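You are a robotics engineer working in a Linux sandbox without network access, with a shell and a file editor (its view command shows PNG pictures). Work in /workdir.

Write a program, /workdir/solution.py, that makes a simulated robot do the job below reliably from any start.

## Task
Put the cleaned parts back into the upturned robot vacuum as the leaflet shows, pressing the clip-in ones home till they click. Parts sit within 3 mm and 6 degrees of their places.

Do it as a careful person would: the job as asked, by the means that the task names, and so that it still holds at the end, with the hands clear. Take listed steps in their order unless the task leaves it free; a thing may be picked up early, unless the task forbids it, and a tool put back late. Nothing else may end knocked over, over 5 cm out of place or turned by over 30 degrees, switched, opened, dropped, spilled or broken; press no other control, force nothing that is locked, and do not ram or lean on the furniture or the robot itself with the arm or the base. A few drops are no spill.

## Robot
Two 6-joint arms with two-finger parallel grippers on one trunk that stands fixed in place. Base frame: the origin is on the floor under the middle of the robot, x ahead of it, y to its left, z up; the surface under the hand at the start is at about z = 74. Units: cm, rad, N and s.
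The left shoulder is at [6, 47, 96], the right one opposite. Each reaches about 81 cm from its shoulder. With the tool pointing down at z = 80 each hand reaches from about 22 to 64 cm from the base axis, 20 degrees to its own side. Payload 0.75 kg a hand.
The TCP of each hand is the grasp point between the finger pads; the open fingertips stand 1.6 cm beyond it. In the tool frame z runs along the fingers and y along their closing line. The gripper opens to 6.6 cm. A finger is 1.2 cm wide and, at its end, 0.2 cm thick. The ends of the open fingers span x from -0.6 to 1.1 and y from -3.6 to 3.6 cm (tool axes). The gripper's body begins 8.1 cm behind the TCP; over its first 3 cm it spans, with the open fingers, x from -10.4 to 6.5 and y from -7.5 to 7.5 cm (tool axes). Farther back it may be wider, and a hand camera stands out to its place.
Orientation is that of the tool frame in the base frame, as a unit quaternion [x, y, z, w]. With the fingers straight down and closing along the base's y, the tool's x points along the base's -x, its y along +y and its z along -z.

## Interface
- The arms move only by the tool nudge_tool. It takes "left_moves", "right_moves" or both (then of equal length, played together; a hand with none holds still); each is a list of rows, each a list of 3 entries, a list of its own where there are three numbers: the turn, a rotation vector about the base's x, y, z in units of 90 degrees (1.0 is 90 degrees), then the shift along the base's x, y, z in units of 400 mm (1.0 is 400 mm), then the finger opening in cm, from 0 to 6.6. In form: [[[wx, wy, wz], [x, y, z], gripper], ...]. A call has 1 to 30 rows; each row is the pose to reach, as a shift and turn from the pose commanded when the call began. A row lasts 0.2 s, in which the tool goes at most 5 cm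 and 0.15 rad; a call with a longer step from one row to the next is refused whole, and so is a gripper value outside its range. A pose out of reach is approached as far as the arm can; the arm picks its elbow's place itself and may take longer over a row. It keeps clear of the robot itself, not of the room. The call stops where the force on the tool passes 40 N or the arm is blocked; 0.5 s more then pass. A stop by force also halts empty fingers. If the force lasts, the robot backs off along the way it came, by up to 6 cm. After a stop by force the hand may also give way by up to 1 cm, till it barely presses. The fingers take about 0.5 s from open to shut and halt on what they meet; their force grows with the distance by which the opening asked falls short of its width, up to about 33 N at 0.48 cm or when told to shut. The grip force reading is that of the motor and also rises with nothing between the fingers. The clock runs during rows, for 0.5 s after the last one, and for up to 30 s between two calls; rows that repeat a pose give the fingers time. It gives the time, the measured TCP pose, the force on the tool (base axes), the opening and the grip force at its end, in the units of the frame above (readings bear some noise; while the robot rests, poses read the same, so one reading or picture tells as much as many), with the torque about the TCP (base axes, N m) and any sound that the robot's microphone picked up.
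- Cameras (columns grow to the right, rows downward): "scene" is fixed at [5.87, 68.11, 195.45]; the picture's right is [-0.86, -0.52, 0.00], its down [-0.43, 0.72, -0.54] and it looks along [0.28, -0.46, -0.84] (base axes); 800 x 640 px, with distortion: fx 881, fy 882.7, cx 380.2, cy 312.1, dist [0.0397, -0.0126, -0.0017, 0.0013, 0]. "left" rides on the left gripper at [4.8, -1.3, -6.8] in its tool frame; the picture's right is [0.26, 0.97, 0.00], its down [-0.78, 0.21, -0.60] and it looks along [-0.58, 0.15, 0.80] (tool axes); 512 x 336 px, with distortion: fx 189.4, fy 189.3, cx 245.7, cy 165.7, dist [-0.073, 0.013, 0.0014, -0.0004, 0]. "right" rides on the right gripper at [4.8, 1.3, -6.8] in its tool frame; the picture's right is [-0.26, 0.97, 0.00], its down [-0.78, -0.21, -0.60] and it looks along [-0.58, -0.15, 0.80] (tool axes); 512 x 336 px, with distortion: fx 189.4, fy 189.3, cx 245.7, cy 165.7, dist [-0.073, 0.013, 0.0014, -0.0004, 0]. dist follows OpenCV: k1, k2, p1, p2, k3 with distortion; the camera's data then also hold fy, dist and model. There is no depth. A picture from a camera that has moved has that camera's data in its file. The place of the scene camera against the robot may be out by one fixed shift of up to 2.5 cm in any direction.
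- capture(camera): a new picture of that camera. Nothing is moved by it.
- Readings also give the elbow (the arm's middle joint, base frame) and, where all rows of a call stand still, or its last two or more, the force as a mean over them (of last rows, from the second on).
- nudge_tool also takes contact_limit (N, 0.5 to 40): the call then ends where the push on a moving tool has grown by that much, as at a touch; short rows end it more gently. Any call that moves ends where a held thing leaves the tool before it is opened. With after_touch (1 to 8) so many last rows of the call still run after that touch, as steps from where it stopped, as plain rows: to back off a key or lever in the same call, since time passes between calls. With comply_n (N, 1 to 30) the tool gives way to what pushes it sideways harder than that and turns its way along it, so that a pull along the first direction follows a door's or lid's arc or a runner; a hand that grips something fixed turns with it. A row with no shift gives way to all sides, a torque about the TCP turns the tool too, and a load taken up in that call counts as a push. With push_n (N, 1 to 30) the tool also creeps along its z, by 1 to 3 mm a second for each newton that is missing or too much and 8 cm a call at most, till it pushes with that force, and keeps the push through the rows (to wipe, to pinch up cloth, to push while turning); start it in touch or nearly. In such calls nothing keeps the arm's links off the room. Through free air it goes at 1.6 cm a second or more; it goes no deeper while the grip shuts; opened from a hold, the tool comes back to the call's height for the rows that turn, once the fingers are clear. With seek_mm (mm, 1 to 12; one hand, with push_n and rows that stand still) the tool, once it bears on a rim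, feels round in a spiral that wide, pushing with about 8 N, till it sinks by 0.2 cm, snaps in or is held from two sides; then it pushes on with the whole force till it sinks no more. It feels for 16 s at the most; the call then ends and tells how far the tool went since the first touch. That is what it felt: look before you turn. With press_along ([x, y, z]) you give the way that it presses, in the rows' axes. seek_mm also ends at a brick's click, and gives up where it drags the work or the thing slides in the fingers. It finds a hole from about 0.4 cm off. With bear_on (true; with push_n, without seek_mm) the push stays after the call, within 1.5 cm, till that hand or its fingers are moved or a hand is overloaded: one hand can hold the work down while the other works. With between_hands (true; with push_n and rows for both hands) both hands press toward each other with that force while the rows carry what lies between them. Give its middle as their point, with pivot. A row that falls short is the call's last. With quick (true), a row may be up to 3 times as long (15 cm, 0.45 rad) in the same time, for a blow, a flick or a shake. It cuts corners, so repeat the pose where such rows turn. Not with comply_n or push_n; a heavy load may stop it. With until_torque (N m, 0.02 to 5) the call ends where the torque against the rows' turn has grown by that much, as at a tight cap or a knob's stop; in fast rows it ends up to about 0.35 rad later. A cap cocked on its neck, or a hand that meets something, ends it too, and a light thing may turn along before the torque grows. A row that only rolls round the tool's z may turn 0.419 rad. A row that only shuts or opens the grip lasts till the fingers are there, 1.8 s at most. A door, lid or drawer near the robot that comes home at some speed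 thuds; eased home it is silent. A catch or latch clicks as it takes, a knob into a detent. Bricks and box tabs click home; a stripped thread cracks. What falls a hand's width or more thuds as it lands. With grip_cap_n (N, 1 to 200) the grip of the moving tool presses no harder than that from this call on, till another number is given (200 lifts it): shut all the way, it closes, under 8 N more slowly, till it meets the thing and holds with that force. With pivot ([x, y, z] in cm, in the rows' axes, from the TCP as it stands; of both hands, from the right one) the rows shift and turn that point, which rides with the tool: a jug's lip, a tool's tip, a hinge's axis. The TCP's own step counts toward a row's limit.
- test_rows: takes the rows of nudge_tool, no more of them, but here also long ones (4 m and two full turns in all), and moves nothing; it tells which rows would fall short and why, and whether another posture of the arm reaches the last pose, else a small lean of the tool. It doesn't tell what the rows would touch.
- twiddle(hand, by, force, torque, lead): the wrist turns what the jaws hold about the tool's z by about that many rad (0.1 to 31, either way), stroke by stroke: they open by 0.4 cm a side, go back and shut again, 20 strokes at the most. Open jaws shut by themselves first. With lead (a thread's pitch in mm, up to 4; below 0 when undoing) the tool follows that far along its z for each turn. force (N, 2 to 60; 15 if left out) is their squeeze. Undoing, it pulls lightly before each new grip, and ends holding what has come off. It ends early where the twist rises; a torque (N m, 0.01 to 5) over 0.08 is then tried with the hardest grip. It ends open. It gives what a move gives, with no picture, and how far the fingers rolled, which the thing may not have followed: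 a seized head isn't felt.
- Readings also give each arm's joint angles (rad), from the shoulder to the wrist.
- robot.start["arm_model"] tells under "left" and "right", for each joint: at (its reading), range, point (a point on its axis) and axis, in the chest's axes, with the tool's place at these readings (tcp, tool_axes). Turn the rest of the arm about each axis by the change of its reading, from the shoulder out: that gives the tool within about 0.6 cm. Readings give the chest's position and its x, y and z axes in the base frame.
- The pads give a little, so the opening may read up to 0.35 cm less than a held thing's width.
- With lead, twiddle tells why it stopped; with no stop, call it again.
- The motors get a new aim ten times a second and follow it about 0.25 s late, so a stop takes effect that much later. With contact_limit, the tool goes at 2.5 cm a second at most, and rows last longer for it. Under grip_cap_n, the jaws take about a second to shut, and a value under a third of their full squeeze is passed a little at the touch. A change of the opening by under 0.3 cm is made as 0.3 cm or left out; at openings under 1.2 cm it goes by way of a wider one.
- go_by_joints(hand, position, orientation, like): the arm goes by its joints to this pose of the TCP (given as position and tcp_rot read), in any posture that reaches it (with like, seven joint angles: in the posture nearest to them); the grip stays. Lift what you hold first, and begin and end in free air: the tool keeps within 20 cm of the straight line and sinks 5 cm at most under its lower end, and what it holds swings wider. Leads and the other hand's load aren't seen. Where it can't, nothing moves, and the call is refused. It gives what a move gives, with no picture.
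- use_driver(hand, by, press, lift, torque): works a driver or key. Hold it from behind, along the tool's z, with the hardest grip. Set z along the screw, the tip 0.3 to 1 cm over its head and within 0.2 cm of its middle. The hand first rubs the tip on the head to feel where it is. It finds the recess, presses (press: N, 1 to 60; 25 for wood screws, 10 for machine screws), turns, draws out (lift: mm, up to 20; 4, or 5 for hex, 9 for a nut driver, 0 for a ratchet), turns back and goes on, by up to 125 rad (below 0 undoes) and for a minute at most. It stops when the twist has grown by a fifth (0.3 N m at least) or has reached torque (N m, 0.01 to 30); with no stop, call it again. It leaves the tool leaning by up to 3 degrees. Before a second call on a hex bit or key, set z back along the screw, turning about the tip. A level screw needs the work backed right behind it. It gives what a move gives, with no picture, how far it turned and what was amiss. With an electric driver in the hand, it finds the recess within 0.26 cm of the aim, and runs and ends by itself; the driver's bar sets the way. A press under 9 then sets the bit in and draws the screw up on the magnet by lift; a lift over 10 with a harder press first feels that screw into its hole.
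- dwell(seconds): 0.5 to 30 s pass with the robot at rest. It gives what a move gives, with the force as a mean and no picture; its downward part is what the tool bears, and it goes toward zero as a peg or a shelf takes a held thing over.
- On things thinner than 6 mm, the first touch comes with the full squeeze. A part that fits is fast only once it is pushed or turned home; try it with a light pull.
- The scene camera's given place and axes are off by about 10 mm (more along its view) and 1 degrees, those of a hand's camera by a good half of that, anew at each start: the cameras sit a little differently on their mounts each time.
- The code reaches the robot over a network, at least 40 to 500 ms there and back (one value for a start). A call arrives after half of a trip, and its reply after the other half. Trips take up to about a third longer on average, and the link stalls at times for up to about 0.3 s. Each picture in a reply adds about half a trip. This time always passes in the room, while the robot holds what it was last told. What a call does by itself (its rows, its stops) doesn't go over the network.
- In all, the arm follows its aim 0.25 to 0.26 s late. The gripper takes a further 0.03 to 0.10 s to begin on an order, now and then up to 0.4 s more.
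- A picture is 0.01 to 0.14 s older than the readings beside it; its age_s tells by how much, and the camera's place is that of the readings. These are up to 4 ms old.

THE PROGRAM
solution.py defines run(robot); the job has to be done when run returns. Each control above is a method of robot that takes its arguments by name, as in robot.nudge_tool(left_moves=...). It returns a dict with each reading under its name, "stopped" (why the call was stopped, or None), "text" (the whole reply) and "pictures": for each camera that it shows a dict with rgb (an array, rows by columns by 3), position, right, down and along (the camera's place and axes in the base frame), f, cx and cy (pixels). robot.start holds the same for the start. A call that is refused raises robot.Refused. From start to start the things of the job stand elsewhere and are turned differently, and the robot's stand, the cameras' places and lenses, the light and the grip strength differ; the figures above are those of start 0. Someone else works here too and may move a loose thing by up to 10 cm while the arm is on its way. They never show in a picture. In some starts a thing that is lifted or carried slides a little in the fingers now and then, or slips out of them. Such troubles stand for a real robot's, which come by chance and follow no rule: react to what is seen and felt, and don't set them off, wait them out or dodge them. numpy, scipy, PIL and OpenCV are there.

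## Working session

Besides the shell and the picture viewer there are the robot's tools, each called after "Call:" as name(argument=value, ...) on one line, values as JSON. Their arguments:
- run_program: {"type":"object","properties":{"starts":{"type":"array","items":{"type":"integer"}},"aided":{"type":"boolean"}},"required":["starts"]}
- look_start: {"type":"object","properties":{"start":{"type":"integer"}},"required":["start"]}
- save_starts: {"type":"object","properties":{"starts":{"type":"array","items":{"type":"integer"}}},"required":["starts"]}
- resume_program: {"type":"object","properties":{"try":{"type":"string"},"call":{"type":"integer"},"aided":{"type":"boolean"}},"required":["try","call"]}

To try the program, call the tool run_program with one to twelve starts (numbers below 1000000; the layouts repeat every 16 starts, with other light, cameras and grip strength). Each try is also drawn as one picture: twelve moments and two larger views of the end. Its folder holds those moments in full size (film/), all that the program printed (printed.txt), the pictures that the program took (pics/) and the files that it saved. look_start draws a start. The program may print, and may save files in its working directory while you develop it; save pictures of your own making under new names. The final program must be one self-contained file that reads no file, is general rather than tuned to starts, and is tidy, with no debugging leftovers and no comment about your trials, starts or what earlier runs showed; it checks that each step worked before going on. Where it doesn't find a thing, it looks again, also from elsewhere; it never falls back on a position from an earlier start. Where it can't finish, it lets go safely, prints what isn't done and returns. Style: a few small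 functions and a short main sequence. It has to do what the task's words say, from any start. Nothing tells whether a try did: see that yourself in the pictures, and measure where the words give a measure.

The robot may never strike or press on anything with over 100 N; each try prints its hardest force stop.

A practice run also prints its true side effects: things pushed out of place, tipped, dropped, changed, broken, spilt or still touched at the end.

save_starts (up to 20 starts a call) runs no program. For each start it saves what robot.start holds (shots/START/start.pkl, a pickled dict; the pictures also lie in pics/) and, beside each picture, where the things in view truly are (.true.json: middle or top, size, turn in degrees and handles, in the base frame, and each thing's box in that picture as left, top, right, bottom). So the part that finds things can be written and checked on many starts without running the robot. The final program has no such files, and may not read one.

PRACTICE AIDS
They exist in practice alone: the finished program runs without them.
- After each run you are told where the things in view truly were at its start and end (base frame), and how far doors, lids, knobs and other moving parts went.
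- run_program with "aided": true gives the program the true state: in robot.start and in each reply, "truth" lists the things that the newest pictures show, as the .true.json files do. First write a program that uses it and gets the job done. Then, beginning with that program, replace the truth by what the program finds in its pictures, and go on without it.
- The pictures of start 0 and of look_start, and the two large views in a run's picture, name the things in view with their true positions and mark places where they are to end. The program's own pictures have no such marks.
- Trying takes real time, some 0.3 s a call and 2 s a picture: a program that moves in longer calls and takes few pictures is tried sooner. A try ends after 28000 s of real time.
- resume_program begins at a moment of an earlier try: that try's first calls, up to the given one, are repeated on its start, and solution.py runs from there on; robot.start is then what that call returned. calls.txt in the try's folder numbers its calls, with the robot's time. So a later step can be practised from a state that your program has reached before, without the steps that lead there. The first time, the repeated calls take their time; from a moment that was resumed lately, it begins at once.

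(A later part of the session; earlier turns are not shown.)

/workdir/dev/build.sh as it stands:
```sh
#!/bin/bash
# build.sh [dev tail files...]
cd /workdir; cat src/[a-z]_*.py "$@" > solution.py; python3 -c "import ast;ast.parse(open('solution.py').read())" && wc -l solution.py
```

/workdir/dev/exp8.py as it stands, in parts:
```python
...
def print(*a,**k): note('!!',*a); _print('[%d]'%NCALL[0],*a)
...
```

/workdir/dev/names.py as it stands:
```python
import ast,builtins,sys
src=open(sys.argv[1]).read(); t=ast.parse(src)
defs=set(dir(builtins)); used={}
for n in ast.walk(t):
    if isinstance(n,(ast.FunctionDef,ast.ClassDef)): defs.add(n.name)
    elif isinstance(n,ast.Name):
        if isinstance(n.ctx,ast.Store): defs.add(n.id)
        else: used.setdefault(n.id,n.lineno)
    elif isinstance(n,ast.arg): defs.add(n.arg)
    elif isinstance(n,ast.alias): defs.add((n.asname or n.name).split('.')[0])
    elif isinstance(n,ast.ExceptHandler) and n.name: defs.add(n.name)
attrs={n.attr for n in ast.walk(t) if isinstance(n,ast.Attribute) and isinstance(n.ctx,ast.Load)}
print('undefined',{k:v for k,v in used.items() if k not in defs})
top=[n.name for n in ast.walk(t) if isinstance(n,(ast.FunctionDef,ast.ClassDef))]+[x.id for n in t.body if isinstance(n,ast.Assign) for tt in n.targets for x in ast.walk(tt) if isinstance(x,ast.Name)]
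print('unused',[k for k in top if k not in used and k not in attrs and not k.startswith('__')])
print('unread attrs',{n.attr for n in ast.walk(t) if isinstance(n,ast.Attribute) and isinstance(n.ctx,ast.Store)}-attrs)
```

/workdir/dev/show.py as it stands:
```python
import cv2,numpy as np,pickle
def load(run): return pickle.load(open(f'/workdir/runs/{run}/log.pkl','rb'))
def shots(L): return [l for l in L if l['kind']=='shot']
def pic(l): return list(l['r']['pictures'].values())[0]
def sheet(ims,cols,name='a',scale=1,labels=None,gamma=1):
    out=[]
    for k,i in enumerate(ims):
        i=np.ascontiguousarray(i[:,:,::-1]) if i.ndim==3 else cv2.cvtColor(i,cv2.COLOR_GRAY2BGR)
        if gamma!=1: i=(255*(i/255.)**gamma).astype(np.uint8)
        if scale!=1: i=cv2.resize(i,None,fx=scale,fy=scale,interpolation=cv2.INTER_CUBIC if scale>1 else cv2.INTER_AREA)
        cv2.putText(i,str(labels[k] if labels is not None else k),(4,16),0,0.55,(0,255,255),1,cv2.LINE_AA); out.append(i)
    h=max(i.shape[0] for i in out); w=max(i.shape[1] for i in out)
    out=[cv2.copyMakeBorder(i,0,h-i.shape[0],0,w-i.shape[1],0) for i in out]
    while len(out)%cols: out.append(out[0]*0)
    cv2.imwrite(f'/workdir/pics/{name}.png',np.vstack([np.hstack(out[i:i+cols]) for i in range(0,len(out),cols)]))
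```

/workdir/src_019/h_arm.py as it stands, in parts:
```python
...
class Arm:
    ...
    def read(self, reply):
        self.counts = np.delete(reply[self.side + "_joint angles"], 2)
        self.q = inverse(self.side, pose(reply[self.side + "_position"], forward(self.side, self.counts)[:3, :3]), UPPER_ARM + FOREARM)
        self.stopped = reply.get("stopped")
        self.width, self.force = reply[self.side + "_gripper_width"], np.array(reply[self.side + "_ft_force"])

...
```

```bash
cd /workdir; awk -F'[][]' '$2>=1085' runs/020_start109/trace.txt | cut -c1-150 | tail -75
```

```text
[1182] find_deck_again n0 q0.63 a57 d [-0.01 -0.03 -0.04] | rel [-0.22 -0.16 1.67] [-0.8 1.7 -0.4]
[1191] approach n9 [ 0.04 -0.01 -0.02] rot [-0.5 0.2 0.1]
[1197] lower n6 above 0.54 off [ 0.13 -0.17] rot [-1.6 -0.5 0. ] F [ 0.2 -3.2 2.7]
[1198] check n0 q0.58 w2.04 held [0.02 -0.04 -0.15] [-1.9 4.8 -0.2]
[1198] find_deck_again n0 q0.81 a40 d [0.01 0.05 0.01] | rel [0.13 0.11 1.1] [0.4 -1.6 0.2]
[1200] check n0 q0.61 w2.04 held [0.02 -0.04 -0.15] [-1.9 4.8 -0.2]
[1200] find_deck_again n0 q0.59 a55 d [-0.02 -0.03 0.02] | rel [-0.25 0.04 1.67] [-0.2 0.3 0.0]
[1211] approach n11 [-0.02 -0.04 0.01] rot [-0.6 -0.4 0.2]
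[1215] lower n4 above 0.52 off [ 0. -0.04] rot [-1.9 -1.1 0.4] F [0.4 1. 4.6]
[1216] check n0 q0.61 w2.04 held [0.02 -0.04 -0.15] [-1.9 4.8 -0.2]
[1216] find_deck_again n0 q0.81 a39 d [-0. 0.02 -0.01] | rel [0.15 0.05 1.09] [1.2 -2.0 0.5]
[1218] check n0 q0.62 w2.04 held [0.02 -0.04 -0.15] [-1.9 4.8 -0.2]
[1218] find_deck_again n0 q0.74 a43 d [-0.08 -0.07 0.01] | rel [-0.48 -0.35 0.87] [-0.4 0.8 0.0]
[1225] approach n7 [-0.07 -0.07 0.13] rot [-0.4 -0. 0.2]
[1231] lower n6 above 0.37 off [-0.17 -0.16] rot [-0.6 0. -0.2] F [-4.9 8.9 2.3]
[1232] check n0 q0.58 w2.04 held [0.02 -0.04 -0.15] [-1.9 4.8 -0.2]
[1232] find_deck_again n0 q0.76 a41 d [0.12 0.05 0.01] | rel [-0.06 -0.06 0.93] [-0.1 -0.6 -0.1]
[1233] !! the side brush does not go into its place
[1236] check n0 q0.59 w2.04 held [0.02 -0.04 -0.15] [-1.9 4.8 -0.2]
[1242] approach n6 [-0.03 -0.08 0.1 ] rot [-0.2 0. -0. ]
[1246] lower n4 above 0.45 off [ 0.07 -0.21] rot [-0.5 0.1 -0.5] F [ 2.4 -1.7 2. ]
[1252] choose_route n0 side brush left w2.2 tilt 21/20 turn None from [62. 23.] to [39. 16.]
[1261] approach n6 [-0.08 -0.09 0.03] rot [ 0.1 0.5 -0.3]
[1266] lower n5 above -0.22 off [-0.05 0.01] rot [ 0.3 1.1 -0.5] F [-9.9 1.8 2.6]
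[1269] check n0 q1.10 w2.09 held [0.08 0.04 -0.23] [0.8 0.6 0.1]
[1271] check n0 q1.11 w2.09 held [0.08 0.04 -0.23] [0.8 0.6 0.1]
[1278] approach n7 [ 0.04 -0.05 0.09] rot [ 0.4 0.6 -0.4]
[1283] lower n5 above 0.29 off [ 0.13 -0.16] rot [ 0.2 0.4 -0.4] F [-1.4 1.7 5.1]
[1289] choose_route n0 side brush right w2.2 tilt 40/40 turn 0 from [40. 15.] to [ 37. -20.]
[1302] approach n8 [ 0.01 0.05 -0.08] rot [-0.7 0.5 -0.5]
[1307] lower n5 above 0.03 off [-0.01 -0.01] rot [-0.3 0. -0.6] F [ 0.5 -1.4 2. ]
[1310] check n0 q1.07 w2.06 held [-0.05 -0.0 0.04] [-0.2 1.2 -0.4]
[1313] check n0 q0.99 w2.06 held [-0.05 -0.0 0.04] [-0.2 1.2 -0.4]
[1313] find_deck_again n0 q0.79 a225 d [-0.04 -0.14 0.02] | rel [-0.54 0.3 5.57] [0.8 -3.1 0.7]
[1319] approach n6 [ 0. -0.06 0.01] rot [-0.5 0. -0.1]
[1322] lower n3 above -0.04 off [0.08 0.01] rot [-0.8 -0.2 -0.4] F [4.4 3.4 0.6]
[1323] check n0 q1.04 w2.06 held [-0.05 -0.0 0.04] [-0.2 1.2 -0.4]
[1323] find_deck_again n0 q0.85 a153 d [-0.01 0.02 -0.03] | rel [-0.0 0.05 0.43] [0.2 -0.5 -0.4]
[1328] find_deck_again n0 q0.78 a209 d [ 0.08 -0.07 0.07]
[1328] turn_on_stub n2 0.0 [-0.07 0.2 0.08] [0.0 0.0 0.0]
[1334] approach n5 [0.03 0.03 0.13] rot [ 0.1 0.2 -0.2]
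[1338] lower n4 above 0.95 off [ 0.01 -0.04] rot [ 0.2 0.1 -0.1] F [1.5 0.9 8. ]
[1339] lean n1 -3.5 tip [ 36.76 -20.03 82.88] F [3.1 2.7 9.4]
[1340] lean n1 -3.5 tip [ 36.76 -20.04 82.88] F [ 3.5 3.3 11.8]
[1341] lean n1 -3.5 tip [ 36.73 -20.05 82.88] F [ 0.9 0.8 12.3]
[1342] lean n1 -3.5 tip [ 36.73 -20.06 82.89] F [ 1.5 0.8 16.2]
[1343] lean n1 -3.5 tip [ 36.71 -20.08 82.86] F [ 0.4 0.8 19.4]
[1344] HEARD snap F [ 2.2  0.5 21.1]
[1344] lean n1 -3.5 tip [ 36.73 -20.06 82.77] F [ 2.2 0.5 21.1]
[1345] lean n1 21.0 tip [ 36.51 -20.27 82.78] F [-0.9 -0.8 0.8]
[1346] press n18 HOME clicked True
[1349] choose_route n0 side brush left w2.2 tilt -10/-10 turn 180 from [36. 37.] to [37. -2.]
[1358] approach n6 [0.05 0.09 0.09] rot [-0. 0.2 -0.1]
[1364] lower n6 above -0.02 off [-0.01 0.01] rot [ 0.2 0.5 -0.2] F [-3.3 1.5 2.8]
[1367] check n0 q1.10 w2.09 held [-0.02 0.03 0.03] [0.4 0.4 0.2]
[1371] check n0 q0.82 w2.06 held [-0.13 0.03 -0.05] [0.4 6.5 0.2]
[1371] find_deck_again n0 q0.57 a140 d [-0.07 0.03 -0.08] | rel [-0.07 0.0 3.3] [-5.3 6.9 0.7]
[1378] approach n7 [-0.02 0.02 -0.08] rot [0.4 0.4 0.1]
[1381] lower n3 above -0.02 off [-0.01 -0.14] rot [0.1 0.2 0.1] F [ 4.2 -7.9 1.2]
[1382] check n0 q0.78 w2.06 held [-0.13 0.03 -0.05] [0.4 6.5 0.2]
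[1382] find_deck_again n0 q0.65 a106 d [0.04 0.12 0.04] | rel [-0.1 0.06 0.33] [0.7 -0.4 -1.1]
[1387] find_deck_again n0 q0.75 a230 d [ 0.04 -0.09 0.01]
[1387] turn_on_stub n2 3.7 [-0.12 -0.16 0.11] [-0.1 0.3 -3.7]
[1395] approach n6 [-0.08 -0.01 0.02] rot [0.7 0.3 0.2]
[1398] lower n3 above 0.92 off [-0.1 0.07] rot [0.6 0.2 0.2] F [-2.1 0.5 6.2]
[1399] lean n1 -3.5 tip [36.26 -2.24 82.81] F [-3.9 5.9 6. ]
[1400] lean n1 -3.5 tip [36.27 -2.23 82.79] F [ 0.8 -3.1 13.2]
[1401] lean n1 -3.5 tip [36.27 -2.23 82.8 ] F [-4.3 5.5 13.7]
[1402] lean n1 -3.5 tip [36.27 -2.23 82.8 ] F [-2.7 3.9 18.4]
[1403] lean n1 -3.5 tip [36.28 -2.22 82.8 ] F [-1.4 0.8 20. ]
[1404] HEARD snap F [-2.1  3.  24.6]
[1404] lean n1 -3.5 tip [36.25 -2.19 82.7 ] F [-2.1 3. 24.6]
[1405] lean n1 21.0 tip [36.23 -2.24 82.69] F [-2.5 -0.4 4.2]
[1406] press n19 HOME clicked True
[1408] END cpu 37.369398065 MB 286
```

```bash
cd /workdir; awk -F'[][]' '$2>=628 && $2<=815' runs/020_start103/trace.txt | cut -c1-150
```

```text
[630] choose_route n0 cassette lid right w5.6 tilt -25/-25 turn 0 from [ 69. -46.] to [54. -7.]
[640] approach n7 [ 0.05 -0.04 0.12] rot [-0.2 0. 0.1]
[643] lower n3 above -0.03 off [-0.06 -0.16] rot [-0.4 0.5 -0.5] F [-10.2 -2. 1.8]
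[646] check n0 q0.87 w5.49 held [-0.32 -0.0 0.01] [-1.0 1.1 -0.1]
[649] check n0 q0.75 w5.49 held [-0.32 -0.0 0.01] [-1.0 1.1 -0.1]
[649] find_deck_again n0 q0.74 a68 d [-0.06 0.05 0.05] | rel [0.34 0.73 4.29] [-3.8 -0.1 0.4]
[668] approach n19 [-0. -0.05 0.05] rot [-0.2 0. -0.3]
[675] lower n7 above 0.15 off [0.02 0.01] rot [ 0.6 -0.1 -0.6] F [6.6 4.2 4. ]
[676] check n0 q0.64 w5.49 held [-0.32 -0.0 0.01] [-1.0 1.1 -0.1]
[676] find_deck_again n0 q0.67 a74 d [ 0.03 0.01 -0.03] | rel [0.03 0.07 0.65] [0.0 0.7 -0.7]
[678] check n0 q0.69 w5.49 held [-0.32 -0.0 0.01] [-1.0 1.1 -0.1]
[678] find_deck_again n0 q0.64 a70 d [-0.04 -0.02 -0.04] | rel [0.42 -0.48 2.04] [-1.2 -0.5 0.1]
[686] approach n8 [-0. -0.02 0.1 ] rot [ 0.2 -0.7 0.1]
[690] lower n4 above 0.28 off [0.11 0.09] rot [ 0.8 -0.9 -0.1] F [1.4 1.5 5.5]
[691] check n0 q0.66 w5.49 held [-0.32 -0.0 0.01] [-1.0 1.1 -0.1]
[691] find_deck_again n0 q0.69 a70 d [0.03 0.02 0.01] | rel [-0.14 0.08 0.73] [0.8 0.8 -0.5]
[693] check n0 q0.67 w5.49 held [-0.32 -0.0 0.01] [-1.0 1.1 -0.1]
[693] find_deck_again n0 q0.65 a63 d [-0.02 -0. 0. ] | rel [0.22 -0.28 2.01] [-0.2 -0.3 0.0]
[709] approach n16 [-0.01 -0.04 -0.02] rot [ 0.3 -0. 0.3]
[715] lower n6 above 0.24 off [0.14 0.07] rot [ 0.8 -0.1 0.2] F [-2.3 -0.4 3.9]
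[716] check n0 q0.67 w5.49 held [-0.32 -0.0 0.01] [-1.0 1.1 -0.1]
[716] find_deck_again n0 q0.68 a70 d [0. 0.02 0.01] | rel [-0.15 0.11 0.72] [0.2 0.7 -0.1]
[718] check n0 q0.72 w5.49 held [-0.32 -0.0 0.01] [-1.0 1.1 -0.1]
[718] find_deck_again n0 q0.62 a72 d [-0. -0.01 -0.01] | rel [0.23 -0.27 1.59] [-1.2 -0.5 0.6]
[727] approach n9 [-0.01 0.03 0.01] rot [ 0. -0.2 0.3]
[733] lower n6 above 0.25 off [ 0.02 -0.07] rot [ 0.6 -0.3 -0.5] F [5.1 2.2 2.5]
[734] check n0 q0.70 w5.49 held [-0.32 -0.0 0.01] [-1.0 1.1 -0.1]
[734] find_deck_again n0 q0.68 a74 d [-0. 0.01 0.01] | rel [0.06 -0.03 0.67] [0.2 0.6 -0.7]
[735] !! the cassette lid does not go into its place
[738] check n0 q0.79 w5.49 held [-0.32 -0.0 0.01] [-1.0 1.1 -0.1]
[744] approach n6 [ 0.06 -0.04 0.12] rot [-0.2 0.8 -0.8]
[750] lower n6 above 0.32 off [0.28 0.01] rot [-0.2 0.3 -0.9] F [-6.1 -1. 2.4]
[756] choose_route n0 cassette lid right w5.6 tilt 40/39 turn 0 from [ 69. -46.] to [54. -6.]
[764] approach n5 [-0.05 -0.18 -0.04] rot [-0.1 0.2 -0.3]
[767] lower n3 above 0.02 off [-0.06 -0. ] rot [-0.3 0.6 -0.4] F [ 8.4 1.8 -1.2]
[770] check n0 q1.14 w5.47 held [-0.03 -0.01 0.02] [0.1 0.6 -0.3]
[772] STOP None [('right hand out of reach, approached as far as the arm can', 'row 7 (row 7: the arm is stretched; short by 0.5 cm and 0.035 rad)')]
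[774] check n0 q1.06 w5.47 held [-0.03 -0.01 0.02] [0.1 0.6 -0.3]
[774] find_deck_again n0 q0.77 a236 d [ 0.06 0.02 -0.02] | rel [0.1 -0.35 3.46] [0.0 -2.5 -0.8]
[781] approach n7 [ 0. -0.04 0.07] rot [-0.2 0.6 0.4]
[785] lower n4 above -0.05 off [ 0.09 -0.06] rot [ 0.3 0.3 -0.5] F [ 7.9 4.6 -0.1]
[786] check n0 q0.90 w5.47 held [-0.03 -0.01 0.02] [0.1 0.6 -0.3]
[786] find_deck_again n0 q0.75 a131 d [ 0.02 -0.02 0. ] | rel [0.02 0.11 0.28] [-0.3 0.2 -0.4]
[796] approach n6 [-0.04 -0.06 -0.04] rot [-0.3 0.6 -0.1]
[800] lower n4 above 0.97 off [0.08 0.03] rot [ 0.1 0.2 -0. ] F [-0.5 1.2 4.5]
[801] lean n1 -3.5 tip [54.45 -6.65 82.19] F [6.8 4.1 7.6]
[802] lean n1 -3.5 tip [54.36 -6.73 82.16] F [-2.5 -1.1 7.5]
[803] lean n1 -3.5 tip [54.37 -6.73 82.15] F [ 0.1 0.6 11.1]
[804] lean n1 -3.5 tip [54.38 -6.74 82.13] F [-2.8 -0.5 14.5]
[805] HEARD snap F [-1.8 -0.6 17.3]
[805] lean n1 -3.5 tip [54.4 -6.76 82.09] F [-1.8 -0.6 17.3]
[806] lean n1 17.5 tip [54.35 -6.75 82.1 ] F [-4.8 -1.5 1.6]
[807] press n18 HOME clicked True
[811] choose_route n0 swivel caster left w3.1 tilt 15/15 turn 180 from [34. 30.] to [33. -7.]
```

```bash
cd /workdir; dev/build.sh && python3 dev/names.py solution.py; grep -n -i -E "debug|trial|start [0-9]|layout|earlier run|truth|open\(|pickle|imwrite|TODO" solution.py; grep -n "print(" solution.py; awk 'length>140' solution.py | wc -l; cp solution.py /workdir/dev/final_a.py; rm -rf src_021; cp -r src src_021; md5sum solution.py; cat src/f_calibrate.py
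```

```text
1825 solution.py
undefined {}
unused ['run']
unread attrs set()
1275:    """Whether a fit of the lid is in truth the open cassette, which has the same outline but no plain top."""
1190:def footprint(size, turn):
1202:    scores = np.array([cv2.filter2D(tones, -1, footprint(size, turn), borderType=cv2.BORDER_REPLICATE) for turn in turns])
1777:    print(f"the {part.kind.name} lies in its place, but was not felt to go home")
1796:            print(trouble)
1809:            print(trouble)
1824:        print(f"Stopped: {trouble}. Not done: {', '.join(step.kind.name for step in left)}.")
2
e88358e4694bfc8c0a69a4fd0fcda239  solution.py


# ---------------------------------------------------------------- calibration

MOUNT_PLAY = loose((0.6, 0.6, 0.8), 0.5)
JOINT_PLAY = np.radians([1.2, 0.7, 0.7, 2.5, 1.2, 2.5])


def fit_mount(side, shots):
    """Where a hand camera sits on its gripper, from pictures of the fingers: the pose and its information."""
    shifts = lattice(steps(2.0, 0.2), steps(1.6, 0.2), steps(2.4, 0.3))
    shots = [(picture, finger_edges(opening)) for picture, opening in shots]
    for picture, _ in shots:
        picture.place, picture.blocks = nominal_mount(side), []
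    score = np.mean([picture.sweep(shape, pose(), shifts, 7) for picture, shape in shots], axis=0)
    score -= 0.003 * (shifts ** 2 @ np.diag(MOUNT_PLAY)[:3])
    best = []
    for _ in range(5):
        start = shifts[score.argmax()]
        score[np.linalg.norm(shifts - start, axis=1) < 0.5] = 0
        best.append([picture.fit(shape, pose(), MOUNT_PLAY, (), (8, 5, 3, 2), pose(start)) for picture, shape in shots])
    fits = max(best, key=lambda fits: sum(fit.quality for fit in fits))
    if np.mean([fit.quality for fit in fits]) < 0.45:
        raise Trouble(f"the {side} camera does not show its fingers")
    info = sum(fit.info for fit in fits) + MOUNT_PLAY
    off = np.linalg.solve(info, sum((fit.info + MOUNT_PLAY) @ untwist(fit.place) for fit in fits))
    return inv(twist(off)) @ nominal_mount(side), info


def whitener(info, shift, turn):
    """A matrix that scales a pose's error to its standard deviations, with a floor under them."""
    return np.linalg.cholesky(np.linalg.inv(np.linalg.inv(info + loose(30, 60)) + np.linalg.inv(loose(shift, turn)))).T


def fit_arms(mounts, views, deck):
    """The joints' zero errors, the cameras' mounts and the deck's place that explain all views of the deck.

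    A view is (side, joint readings, the deck as the camera has it, that fit's information)."""
    sides = list(mounts)
    scales = [whitener(info, 0.03, 0.08) for *_, info in views]
    holds = [whitener(mounts[side][1], 0.04, 0.15) for side in sides]

    def unpack(x):
        arms = {side: (x[4 + 12 * k:][:6], inv(twist(x[10 + 12 * k:][:6])) @ mounts[side][0]) for k, side in enumerate(sides)}
        return arms, deck @ twist(np.r_[x[:3], 0, 0, x[3]])

    def errors(x):
        arms, place = unpack(x)
        seen = [scale @ untwist(inv(T) @ inv(forward(side, q + arms[side][0]) @ arms[side][1]) @ place)
                for (side, q, T, _), scale in zip(views, scales)]
        seen = [e / (1 + (e @ e) / 40) ** 0.4 for e in seen]
        held = [np.r_[x[4 + 12 * k:][:6] / JOINT_PLAY, hold @ x[10 + 12 * k:][:6]] for k, hold in enumerate(holds)]
        return np.concatenate(seen + held + [x[:4] / [5, 5, 0.15, 0.2]])

    found = least_squares(errors, np.zeros(4 + 12 * len(sides)), x_scale="jac")
    return *unpack(found.x), np.linalg.norm(found.fun[:6 * len(views)].reshape(-1, 6), axis=1)


def find_deck(arm):
    """Look ahead of the robot for the vacuum, from more places and for more turns if need be."""
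    for turns in (steps(15, 5), steps(180, 6)):
        for x, y in ((42, -4), (52, -4), (42, 10), (42, -18)):
            arm.travel(arm.facing((x, y, TABLE + DECK_HEIGHT), 32, pitch=5 if x < 50 else 20))
            picture = arm.look()
            guess = pose((x, y, TABLE + DECK_HEIGHT)) @ spin(Z, -90)
            fit = picture.search(DECK, guess, loose(2, 5), 16, turns, tries=6)
            fit = picture.fit(DECK, fit.place, loose(2, 5), (), (8, 5, 3, 2))
            if fit.quality > 0.6 and fit.amount > 100:
                return pose((*fit.place[:2, 3], TABLE + DECK_HEIGHT)) @ spin(Z, heading(fit.place))
    raise Trouble("the vacuum is nowhere to be seen")


def calibrate(arms):
    """Learn each camera's mount and each joint's zero error from views of the deck. Gives the deck's place."""
    mounts, views, deck = {}, [], None
    for arm in arms:
        shots = []
        for opening in (WIDE, 4.4, 2.2):
            arm.grip(opening, 3)
            shots.append((arm.look(), arm.width))
        mounts[arm.side] = fit_mount(arm.side, shots)
        arm.mount = mounts[arm.side][0]
        arm.park()
    for arm in arms:
        deck = find_deck(arm) if deck is None else deck
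        target = deck[:3, 3] + 4 * unit((SHOULDER[arm.side] - deck[:3, 3]) * [1, 1, 0])
        for roll, pitch, turn in ((0, 0, 0), (20, 25, -60), (-20, 10, -125), (0, -15, -30), (-20, 25, 60), (20, 10, 125), (0, 35, 20)):
            choices = [arm.facing(target, far, roll, pitch + more, turn) for more in (0, 10, 20, 30) for far in (22, 27)]
            choices = [T for T in choices if strain(arm.side, T) < 7 and apply(T, TIP * Z)[2] > CRUISE - 3]
            if choices:
                arm.travel(choices[0])
                picture = arm.look()
                fit = picture.search(DECK, deck, loose(2, 5), 5, steps(8, 4))
                fit = picture.fit(DECK, fit.place, loose(2, 5), (), (6, 4, 3, 2))
                if fit.quality > 0.55:
                    views.append((arm.side, arm.q, inv(picture.place) @ fit.place, fit.info))
        arm.park()
    found, deck, errors = fit_arms(mounts, views, deck)
    for arm in arms:
        arm.zero, arm.mount = found[arm.side]
        if sum(view[0] == arm.side and error < 5 for view, error in zip(views, errors)) < 3:
            raise Trouble(f"the {arm.side} arm could not be calibrated")
    return deck
```

Call:
run_program(starts=[112,113,115,106,125,120])

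```text
start 112: the program ran to its end; ended at 1681 s after 1079 calls; force stops 0; side effects: none; picture: runs/021_start112/film.png
truly, at the start (base frame, cm): robot vacuum middle [42.3, -1.5, 77.9], turned -87.0 degrees; battery pack middle [31.6, 22.7, 75.0], turned -61.0 degrees; brush roller middle [31.4, -32.2, 75.4], turned -92.0 degrees; brush roller middle [37.0, -26.5, 75.4], turned -90.0 degrees; foam filter middle [67.3, -42.0, 74.6], turned 9.0 degrees; pleated filter middle [31.6, -52.1, 74.7], turned -48.0 degrees; battery cover middle [49.2, 39.7, 74.5], turned -89.0 degrees; drive wheel unit middle [52.5, 19.6, 76.7], turned -85.0 degrees; drive wheel unit middle [41.8, 22.1, 75.6], turned 86.0 degrees; swivel caster middle [39.1, 34.2, 75.7], turned 125.0 degrees; side brush middle [57.6, 28.0, 74.8], turned 88.0 degrees; side brush middle [55.7, 40.5, 74.8], turned -92.0 degrees; roller guard middle [49.2, -28.8, 75.2], turned -79.0 degrees; dust cassette middle [72.2, -25.0, 76.0], turned 137.0 degrees; cassette lid middle [45.6, -49.5, 74.5], turned 121.0 degrees
truly, at the end (base frame, cm): robot vacuum middle [42.4, -1.4, 77.9], turned -87.0 degrees; brush roller middle [41.3, -1.5, 80.2], turned -87.0 degrees; brush roller middle [44.5, -1.2, 80.2], turned -87.0 degrees; battery cover middle [35.4, -1.8, 80.9], turned 94.0 degrees; drive wheel unit middle [42.2, 10.0, 80.7], turned 94.0 degrees; drive wheel unit middle [43.5, -12.6, 80.7], turned 94.0 degrees; swivel caster middle [30.0, -2.1, 81.3], turned 93.0 degrees; side brush middle [33.3, -10.9, 81.9], turned 94.0 degrees; side brush middle [32.3, 7.1, 81.9], turned 93.0 degrees; roller guard middle [42.9, -1.3, 81.5], turned -87.0 degrees; dust cassette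 middle [51.7, -0.8, 79.4], turned -87.0 degrees; cassette lid middle [51.7, -0.8, 81.3], turned 93.0 degrees

start 113: the program ran to its end; ended at 1539 s after 1056 calls; force stops 0; side effects: none; picture: runs/021_start113/film.png
truly, at the start (base frame, cm): robot vacuum middle [46.2, -8.4, 77.9], turned -89.0 degrees; battery pack middle [41.3, 14.5, 75.0], turned -124.0 degrees; brush roller middle [28.1, -36.5, 75.4], turned 105.0 degrees; brush roller middle [34.8, -33.7, 75.4], turned -86.0 degrees; foam filter middle [35.3, -52.6, 74.6], turned 18.0 degrees; pleated filter middle [47.0, -52.6, 74.7], turned -41.0 degrees; battery cover middle [32.7, 38.8, 74.5], turned 10.0 degrees; drive wheel unit middle [42.0, 25.1, 75.6], turned -141.0 degrees; drive wheel unit middle [47.6, 38.8, 75.6], turned -31.0 degrees; swivel caster middle [32.8, 27.9, 75.7], turned -37.0 degrees; side brush middle [56.2, 17.3, 74.8], turned 81.0 degrees; side brush middle [56.1, 36.4, 74.8], turned 50.0 degrees; roller guard middle [43.9, -35.9, 75.2], turned -101.0 degrees; dust cassette middle [62.6, -32.1, 76.0], turned -157.0 degrees; cassette lid middle [57.5, -51.2, 74.5], turned 109.0 degrees
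truly, at the end (base frame, cm): robot vacuum middle [46.6, -8.6, 77.9], turned -89.0 degrees; brush roller middle [45.5, -8.6, 80.2], turned -89.0 degrees; brush roller middle [48.7, -8.7, 80.2], turned -89.0 degrees; battery cover middle [39.6, -8.8, 80.9], turned 91.0 degrees; drive wheel unit middle [46.9, 2.7, 80.8], turned -89.0 degrees; drive wheel unit middle [47.3, -20.0, 80.8], turned -89.0 degrees; swivel caster middle [34.2, -8.9, 81.3], turned 91.0 degrees; side brush middle [37.2, -17.8, 81.9], turned 91.0 degrees; side brush middle [36.8, 0.2, 81.9], turned 91.0 degrees; roller guard middle [47.1, -8.6, 81.5], turned 91.0 degrees; dust cassette middle [55.9, -8.4, 79.4], turned -89.0 degrees; cassette lid middle [55.9, -8.4, 81.3], turned -89.0 degrees
the foam filter has tipped in the fingers
a part is no longer in the fingers

start 115: the program ran to its end; ended at 1607 s after 1144 calls; force stops 0; side effects: none; picture: runs/021_start115/film.png
truly, at the start (base frame, cm): robot vacuum middle [40.8, -12.5, 77.9], turned -90.0 degrees; battery pack middle [29.5, 9.7, 75.0], turned -57.0 degrees; brush roller middle [23.2, -37.3, 75.4], turned 95.0 degrees; brush roller middle [29.6, -42.2, 75.4], turned -91.0 degrees; foam filter middle [23.6, -49.1, 74.6], turned 78.0 degrees; pleated filter middle [26.7, -60.6, 74.7], turned -123.0 degrees; battery cover middle [39.5, 38.1, 74.5], turned 119.0 degrees; drive wheel unit middle [40.3, 13.3, 75.6], turned 126.0 degrees; drive wheel unit middle [26.3, 22.4, 75.6], turned -131.0 degrees; swivel caster middle [22.0, 7.4, 75.7], turned -42.0 degrees; side brush middle [51.4, 9.1, 74.8], turned -61.0 degrees; side brush middle [53.4, 26.9, 74.8], turned 80.0 degrees; roller guard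 middle [42.7, -43.7, 75.2], turned -98.0 degrees; dust cassette middle [57.3, -43.4, 76.0], turned 150.0 degrees; cassette lid middle [46.4, -60.3, 74.5], turned -31.0 degrees; leaflet middle [69.8, 17.1, 87.3], turned -89.0 degrees
truly, at the end (base frame, cm): robot vacuum middle [40.7, -12.4, 77.9], turned -89.0 degrees; brush roller middle [39.6, -12.5, 80.2], turned -89.0 degrees; brush roller middle [42.8, -12.4, 80.2], turned -89.0 degrees; battery cover middle [33.7, -12.5, 80.9], turned -89.0 degrees; drive wheel unit middle [41.1, -1.1, 80.8], turned -89.0 degrees; drive wheel unit middle [41.4, -23.7, 80.7], turned 91.0 degrees; swivel caster middle [28.3, -12.6, 81.3], turned -86.0 degrees; side brush middle [31.2, -21.5, 81.9], turned -89.0 degrees; side brush middle [31.0, -3.5, 81.9], turned 91.0 degrees; roller guard middle [41.2, -12.4, 81.5], turned 91.0 degrees; dust cassette middle [50.0, -12.3, 79.4], turned -89.0 degrees; cassette lid middle [50.0, -12.3, 81.3], turned 91.0 degrees

start 106: the program ran to its end; ended at 713 s after 484 calls; force stops 0; side effects: none; picture: runs/021_start106/film.png
truly, at the start (base frame, cm): robot vacuum middle [40.3, -12.0, 77.9], turned -85.0 degrees; battery pack middle [26.7, 11.1, 75.0], turned -82.0 degrees; brush roller middle [24.2, -50.6, 75.4], turned 70.0 degrees; brush roller middle [31.2, -47.0, 75.4], turned -90.0 degrees; foam filter middle [25.7, -65.9, 74.6], turned 160.0 degrees; pleated filter middle [38.3, -60.2, 74.7], turned -85.0 degrees; battery cover middle [34.8, 21.0, 74.5], turned 162.0 degrees; drive wheel unit middle [49.5, 12.3, 75.6], turned -160.0 degrees; drive wheel unit middle [28.3, 32.4, 75.6], turned -50.0 degrees; swivel caster middle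 [41.7, 8.8, 75.7], turned -85.0 degrees; side brush middle [21.6, 11.7, 74.8], turned -90.0 degrees; side brush middle [47.3, 37.7, 74.8], turned -38.0 degrees; roller guard middle [41.6, -43.2, 75.2], turned -114.0 degrees; dust cassette middle [61.9, -44.0, 76.0], turned 39.0 degrees; cassette lid middle [53.0, -60.9, 74.5], turned -164.0 degrees; leaflet middle [69.0, 17.0, 87.3], turned -90.0 degrees
truly, at the end (base frame, cm): robot vacuum middle [40.3, -12.0, 77.9], turned -85.0 degrees; battery pack middle [33.5, 13.8, 75.0], turned -39.0 degrees; brush roller middle [24.2, -50.6, 75.4], turned 70.0 degrees; brush roller middle [31.2, -47.0, 75.4], turned -90.0 degrees; foam filter middle [25.7, -65.9, 74.6], turned 160.0 degrees; pleated filter middle [38.3, -60.2, 74.7], turned -85.0 degrees; battery cover middle [34.8, 21.0, 74.5], turned 162.0 degrees; drive wheel unit middle [49.5, 12.3, 75.6], turned -160.0 degrees; drive wheel unit middle [28.3, 32.4, 75.6], turned -50.0 degrees; swivel caster middle [41.7, 8.8, 75.7], turned -85.0 degrees; side brush middle [21.6, 11.7, 74.8], turned -90.0 degrees; side brush middle [47.3, 37.7, 74.8], turned -38.0 degrees; roller guard middle [41.6, -43.2, 75.2], turned -114.0 degrees; dust cassette middle [61.9, -44.0, 76.0], turned 39.0 degrees; cassette lid middle [53.0, -60.9, 74.5], turned -164.0 degrees
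a part is no longer in the fingers
the battery pack was not found
the battery pack was not found
the battery pack was not found
the battery pack was not found
the battery pack was not found
the battery pack was not found
the battery pack was not found
Stopped: the battery pack could not be brought to its place. Not done: battery pack, battery cover, green roller, red roller, roller guard, dust cassette, foam filter, pleated filter, cassette lid, swivel caster, wheel unit, wheel unit, side brush, side brush.

start 125: the program ran to its end; ended at 2178 s after 1321 calls; force stops 0; side effects: none; picture: runs/021_start125/film.png
truly, at the start (base frame, cm): robot vacuum middle [45.5, -10.9, 77.9], turned -90.0 degrees; battery pack middle [50.2, 13.8, 75.0], turned 81.0 degrees; brush roller middle [43.1, -40.6, 75.4], turned 87.0 degrees; brush roller middle [32.1, -42.4, 75.4], turned -81.0 degrees; foam filter middle [31.1, -64.0, 74.6], turned -12.0 degrees; pleated filter middle [39.3, -59.7, 74.7], turned -35.0 degrees; battery cover middle [51.1, 31.5, 74.5], turned -13.0 degrees; drive wheel unit middle [36.9, 11.4, 75.6], turned -85.0 degrees; drive wheel unit middle [27.4, 10.4, 75.6], turned -8.0 degrees; swivel caster middle [24.6, -0.9, 75.7], turned 122.0 degrees; side brush middle [60.2, 23.9, 74.8], turned -97.0 degrees; side brush middle [34.9, 37.5, 74.8], turned -105.0 degrees; roller guard middle [57.2, -47.1, 75.2], turned -176.0 degrees; dust cassette middle [61.6, -35.5, 76.0], turned -170.0 degrees; cassette lid middle [55.6, -58.8, 74.5], turned -35.0 degrees
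truly, at the end (base frame, cm): robot vacuum middle [45.5, -10.9, 77.9], turned -90.0 degrees; brush roller middle [44.4, -10.8, 80.2], turned -90.0 degrees; brush roller middle [47.6, -11.0, 80.2], turned -91.0 degrees; battery cover middle [38.5, -10.9, 80.9], turned -90.0 degrees; drive wheel unit middle [46.0, 0.4, 80.7], turned 90.0 degrees; drive wheel unit middle [46.0, -22.2, 80.8], turned 90.0 degrees; swivel caster middle [33.1, -10.9, 81.3], turned 90.0 degrees; side brush middle [35.9, -19.9, 81.9], turned -89.0 degrees; side brush middle [35.9, -1.9, 81.9], turned 88.0 degrees; roller guard middle [46.0, -10.9, 81.5], turned -90.0 degrees; dust cassette middle [54.8, -10.9, 79.4], turned -90.0 degrees; cassette lid middle [54.8, -10.9, 81.3], turned 90.0 degrees
a part is no longer in the fingers
a part is no longer in the fingers
a part is no longer in the fingers

start 120: the program ran to its end; ended at 2005 s after 1177 calls; force stops 0; side effects: none; picture: runs/021_start120/film.png
truly, at the start (base frame, cm): robot vacuum middle [37.7, -6.6, 77.9], turned -88.0 degrees; battery pack middle [31.3, 15.5, 75.0], turned 50.0 degrees; brush roller middle [31.9, -26.3, 75.4], turned 5.0 degrees; brush roller middle [67.1, -25.9, 75.4], turned 94.0 degrees; foam filter middle [43.7, -27.1, 74.6], turned -96.0 degrees; pleated filter middle [35.3, -56.3, 74.7], turned -97.0 degrees; battery cover middle [38.1, 43.3, 74.5], turned 84.0 degrees; drive wheel unit middle [26.4, 39.6, 75.6], turned -101.0 degrees; drive wheel unit middle [43.1, 18.3, 75.6], turned -91.0 degrees; swivel caster middle [34.5, 28.3, 75.7], turned -134.0 degrees; side brush middle [52.6, 26.2, 74.8], turned 63.0 degrees; side brush middle [52.6, 37.4, 74.8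], turned -107.0 degrees; roller guard middle [28.9, -39.3, 75.2], turned 170.0 degrees; dust cassette middle [52.0, -34.3, 76.0], turned -94.0 degrees; cassette lid middle [51.0, -46.7, 74.5], turned -171.0 degrees; leaflet middle [68.6, 24.1, 87.3], turned -91.0 degrees
truly, at the end (base frame, cm): robot vacuum middle [37.7, -6.6, 77.9], turned -88.0 degrees; brush roller middle [36.6, -6.6, 80.2], turned -88.0 degrees; brush roller middle [39.9, -6.4, 80.2], turned -88.0 degrees; battery cover middle [30.7, -6.8, 80.9], turned -89.0 degrees; drive wheel unit middle [37.9, 4.8, 80.7], turned 92.0 degrees; drive wheel unit middle [38.6, -17.9, 80.7], turned 92.0 degrees; swivel caster middle [25.3, -7.0, 81.3], turned 91.0 degrees; side brush middle [27.8, 2.1, 81.9], turned -89.0 degrees; side brush middle [28.4, -15.9, 81.9], turned -88.0 degrees; roller guard middle [38.2, -6.6, 81.5], turned -88.0 degrees; dust cassette middle [47.0, -6.3, 79.4], turned -88.0 degrees; cassette lid middle [47.0, -6.3, 81.3], turned -88.0 degrees
```

```bash
cd /workdir; ls runs/021_start106/pics | head -80 | tr '\n' ' '; sed -n 95,125p runs/021_start106/calls.txt | cut -c1-160
```

```text
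000_left.json 000_left.png 000_right.json 000_right.png 000_scene.json 000_scene.png 002_left.json 002_left.png 004_left.json 004_left.png 006_left.json 006_left.png 011_right.json 011_right.png 013_right.json 013_right.png 016_right.json 016_right.png 021_left.json 021_left.png 023_left.json 023_left.png 026_left.json 026_left.png 028_left.json 028_left.png 032_left.json 032_left.png 035_left.json 035_left.png 037_left.json 037_left.png 041_left.json 041_left.png 046_right.json 046_right.png 049_right.json 049_right.png 051_right.json 051_right.png 054_right.json 054_right.png 058_right.json 058_right.png 060_right.json 060_right.png 064_right.json 064_right.png 068_left.json 068_left.png 070_left.json 070_left.png 072_left.json 072_left.png 075_left.json 075_left.png 077_left.json 077_left.png 079_left.json 079_left.png 082_left.json 082_left.png 084_left.json 084_left.png 086_left.json 086_left.png 089_left.json 089_left.png 094_right.json 094_right.png 096_right.json 096_right.png 099_right.json 099_right.png 101_right.json 101_right.png 103_right.json 103_right.png 105_right.json 105_right.png 95 148.0 s capture
96 156.7 s nudge_tool
97 161.3 s nudge_tool
98 162.0 s nudge_tool
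99 162.1 s capture
100 166.9 s nudge_tool
101 167.6 s nudge_tool
102 172.2 s nudge_tool
103 175.6 s nudge_tool
104 175.6 s capture
105 178.1 s nudge_tool
106 179.0 s nudge_tool
107 180.1 s nudge_tool
108 181.0 s nudge_tool
109 182.0 s nudge_tool
110 183.0 s nudge_tool
111 183.9 s nudge_tool
112 186.3 s nudge_tool
113 187.2 s nudge_tool
114 188.2 s nudge_tool
115 189.2 s nudge_tool
116 190.2 s nudge_tool
117 191.2 s nudge_tool
118 192.2 s nudge_tool
119 193.1 s nudge_tool
120 194.1 s nudge_tool
121 195.0 s nudge_tool
122 197.2 s nudge_tool
123 198.6 s nudge_tool
124 198.6 s capture
125 200.4 s nudge_tool
```

View /workdir/runs/021_start106/film.png

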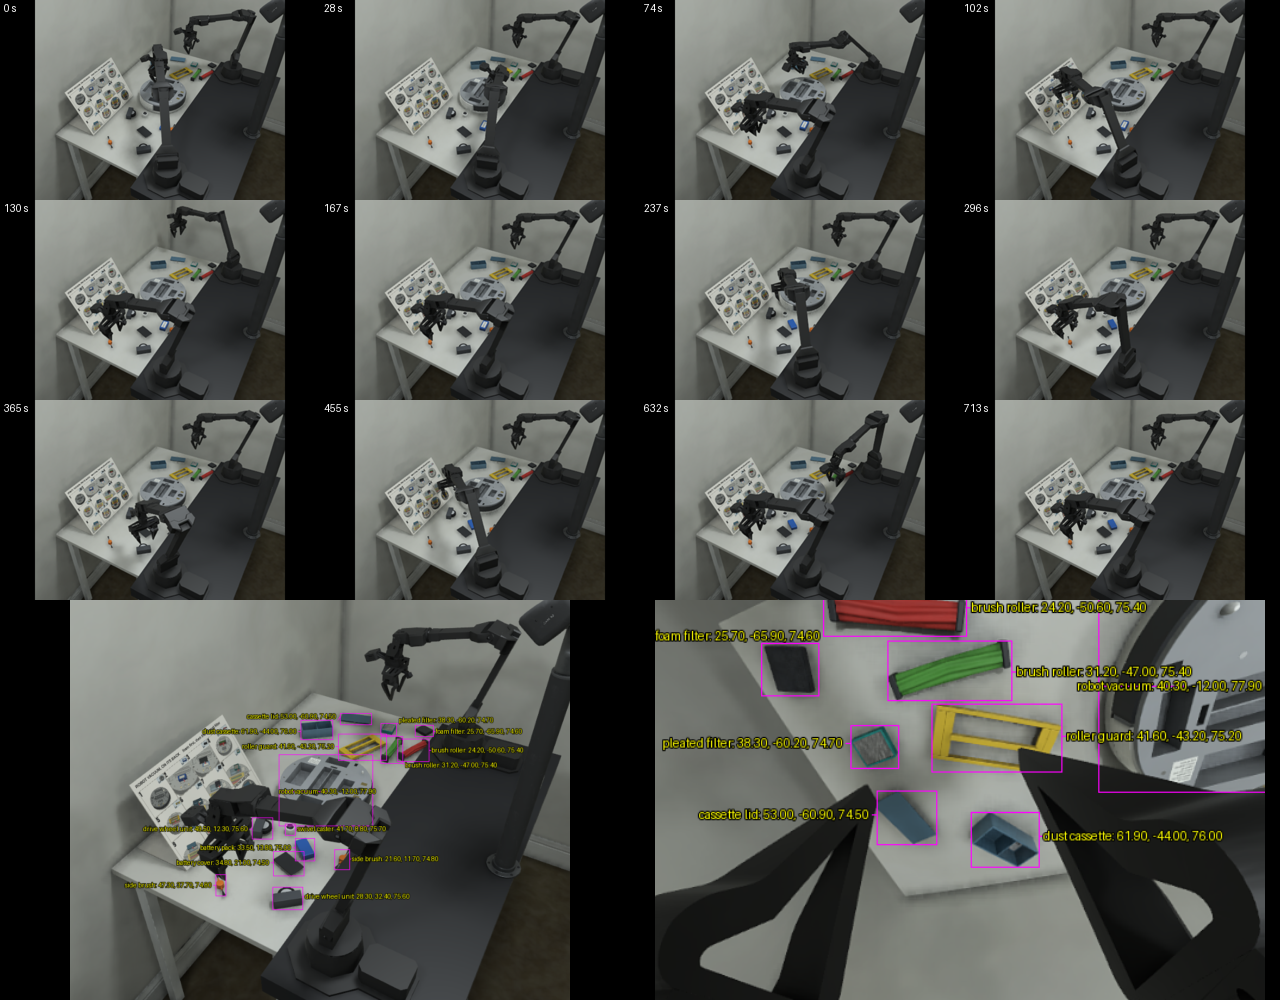

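```bash
cd /workdir; sed -n 122,140p runs/021_start106/calls.txt | cut -c1-160; ls runs/021_start106/pics | grep png | sed -n 44,60p | tr '\n' ' '; cd dev; python3 - <<'E'
from show import *
import glob
fs=sorted(glob.glob('/workdir/runs/021_start106/pics/*.png'))
fs=[f for f in fs if 115<=int(f.split('/')[-1][:3])<=165][:9]
sheet([cv2.imread(f)[:,:,::-1] for f in fs],3,'a',scale=0.9,labels=[f.split('/')[-1] for f in fs])
E
```

```text
122 197.2 s nudge_tool
123 198.6 s nudge_tool
124 198.6 s capture
125 200.4 s nudge_tool
126 205.0 s nudge_tool
127 207.6 s nudge_tool
128 211.3 s nudge_tool
129 211.4 s capture
130 213.4 s nudge_tool
131 213.5 s capture
132 215.5 s nudge_tool
133 215.6 s capture
134 217.6 s nudge_tool
135 217.6 s capture
136 221.5 s nudge_tool
137 221.6 s capture
138 223.6 s nudge_tool
139 223.6 s capture
140 226.0 s nudge_tool
115_right.png 120_left.png 126_right.png 149_right.png 155_left.png 157_left.png 159_left.png 161_left.png 163_left.png 166_left.png 168_left.png 170_left.png 172_left.png 174_left.png 176_left.png 179_left.png 181_left.png 
```

View /workdir/pics/a.png

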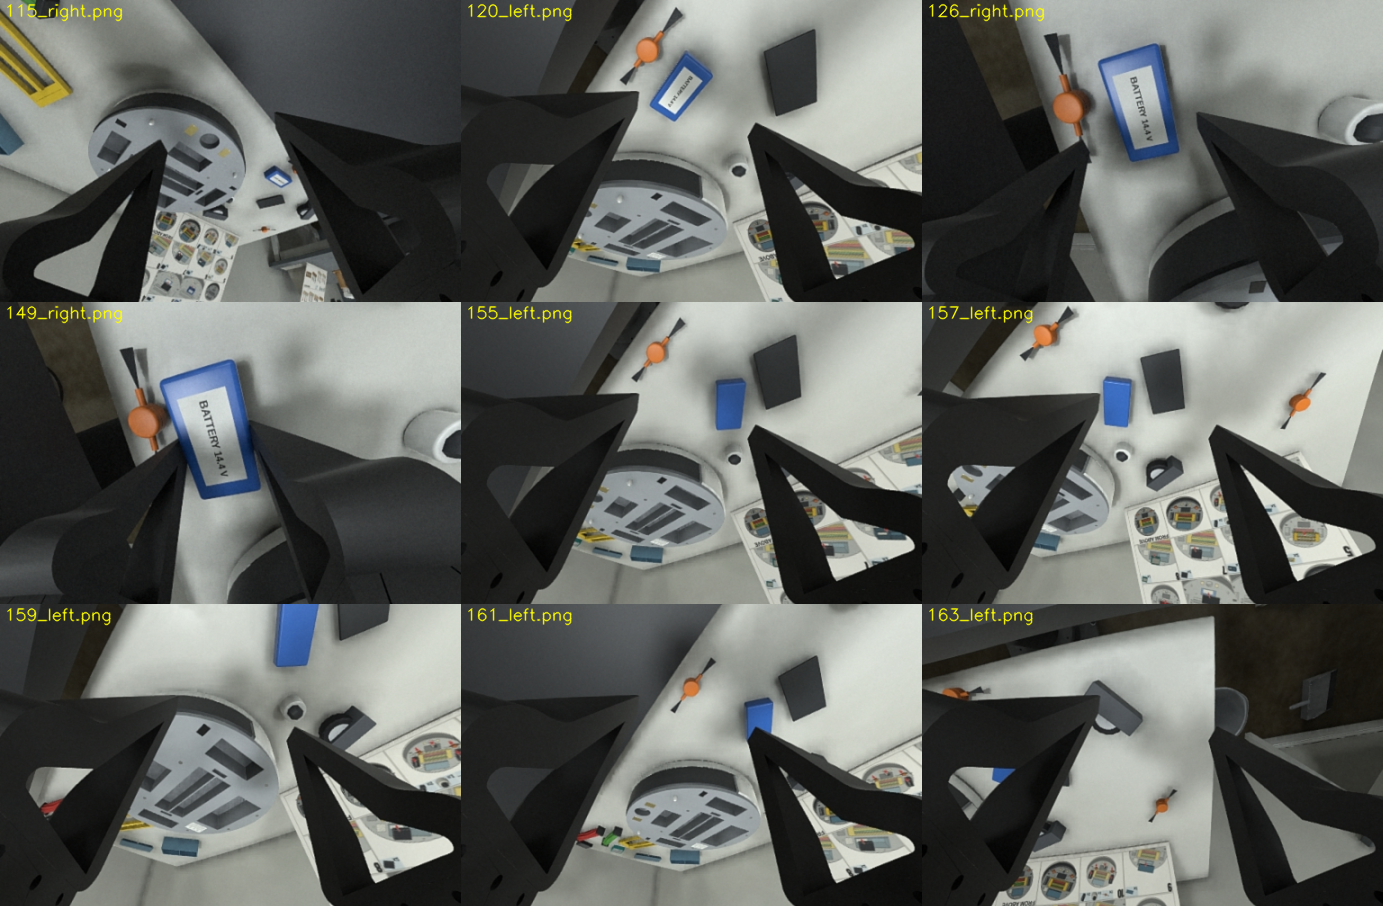

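```bash
cd /workdir/dev; cat > /tmp/sl.py <<'E'
from lib import *
import re
for d in sorted(glob.glob('/workdir/runs/01[4-8]_*')+glob.glob('/workdir/runs/020*')):
    run=os.path.basename(d)
    if not os.path.exists(d+'/trace.txt') or run in('016_start3','016_start7'): continue
    t=open(d+'/trace.txt').read().splitlines()
    hits=[k for k,x in enumerate(t) if 'no longer in the fingers' in x]
    if not hits: continue
    L=load(run); N={l['n']:l for l in L}
    for k in hits:
        n=int(re.match(r'\[(\d+)',t[k])[1]); print('==',run,[x for x in t[:k] if 'choose_route' in x][-1][:110],'->',([x for x in t[k:] if 'choose_route' in x]+[''])[0][-45:])
        for m in range(n-3,n+1):
            l=N[m]
            if l['call']=='nudge_tool': s=l['side']; print('   ',m,len(l['args'][s+'_moves']),'rows t',l['r']['t'],'tcp',l['tool'][:3,3].round(1),'w',l['r'][s+'_gripper_width'],l['r'].get('stopped'),l['r'].get('heard'))
E
PYTHONPATH=.:$PYTHONPATH python3 /tmp/sl.py | cut -c1-200; cd ..; for r in 021_start113 021_start125; do cat runs/$r/printed.txt; done
```

```text
== 016_start6 [507] choose_route n0 red roller right w2.6 tilt -5/-5 turn 0 from [ 24. -24.] to [38. 3.] -> ilt 20/20 turn 0 from [ 24. -15.] to [38. 3.]
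    524 7 rows t 700.9 tcp [ 24.5 -20.6  76.6] w 2.55 None None
    525 4 rows t 702.3 tcp [ 24.6 -20.5  79.6] w 2.55 None None
the foam filter has tipped in the fingers
a part is no longer in the fingers
a part is no longer in the fingers
a part is no longer in the fingers
a part is no longer in the fingersTraceback (most recent call last):
  File "/tmp/sl.py", line 14, in <module>
    if l['call']=='nudge_tool': s=l['side']; print('   ',m,len(l['args'][s+'_moves']),'rows t',l['r']['t'],'tcp',l['tool'][:3,3].round(1),'w',l['r'][s+'_gripper_width'],l['r'].get('stopped'),l['r'].get('heard'))
                                  ~^^^^^^^^
KeyError: 'side'
```

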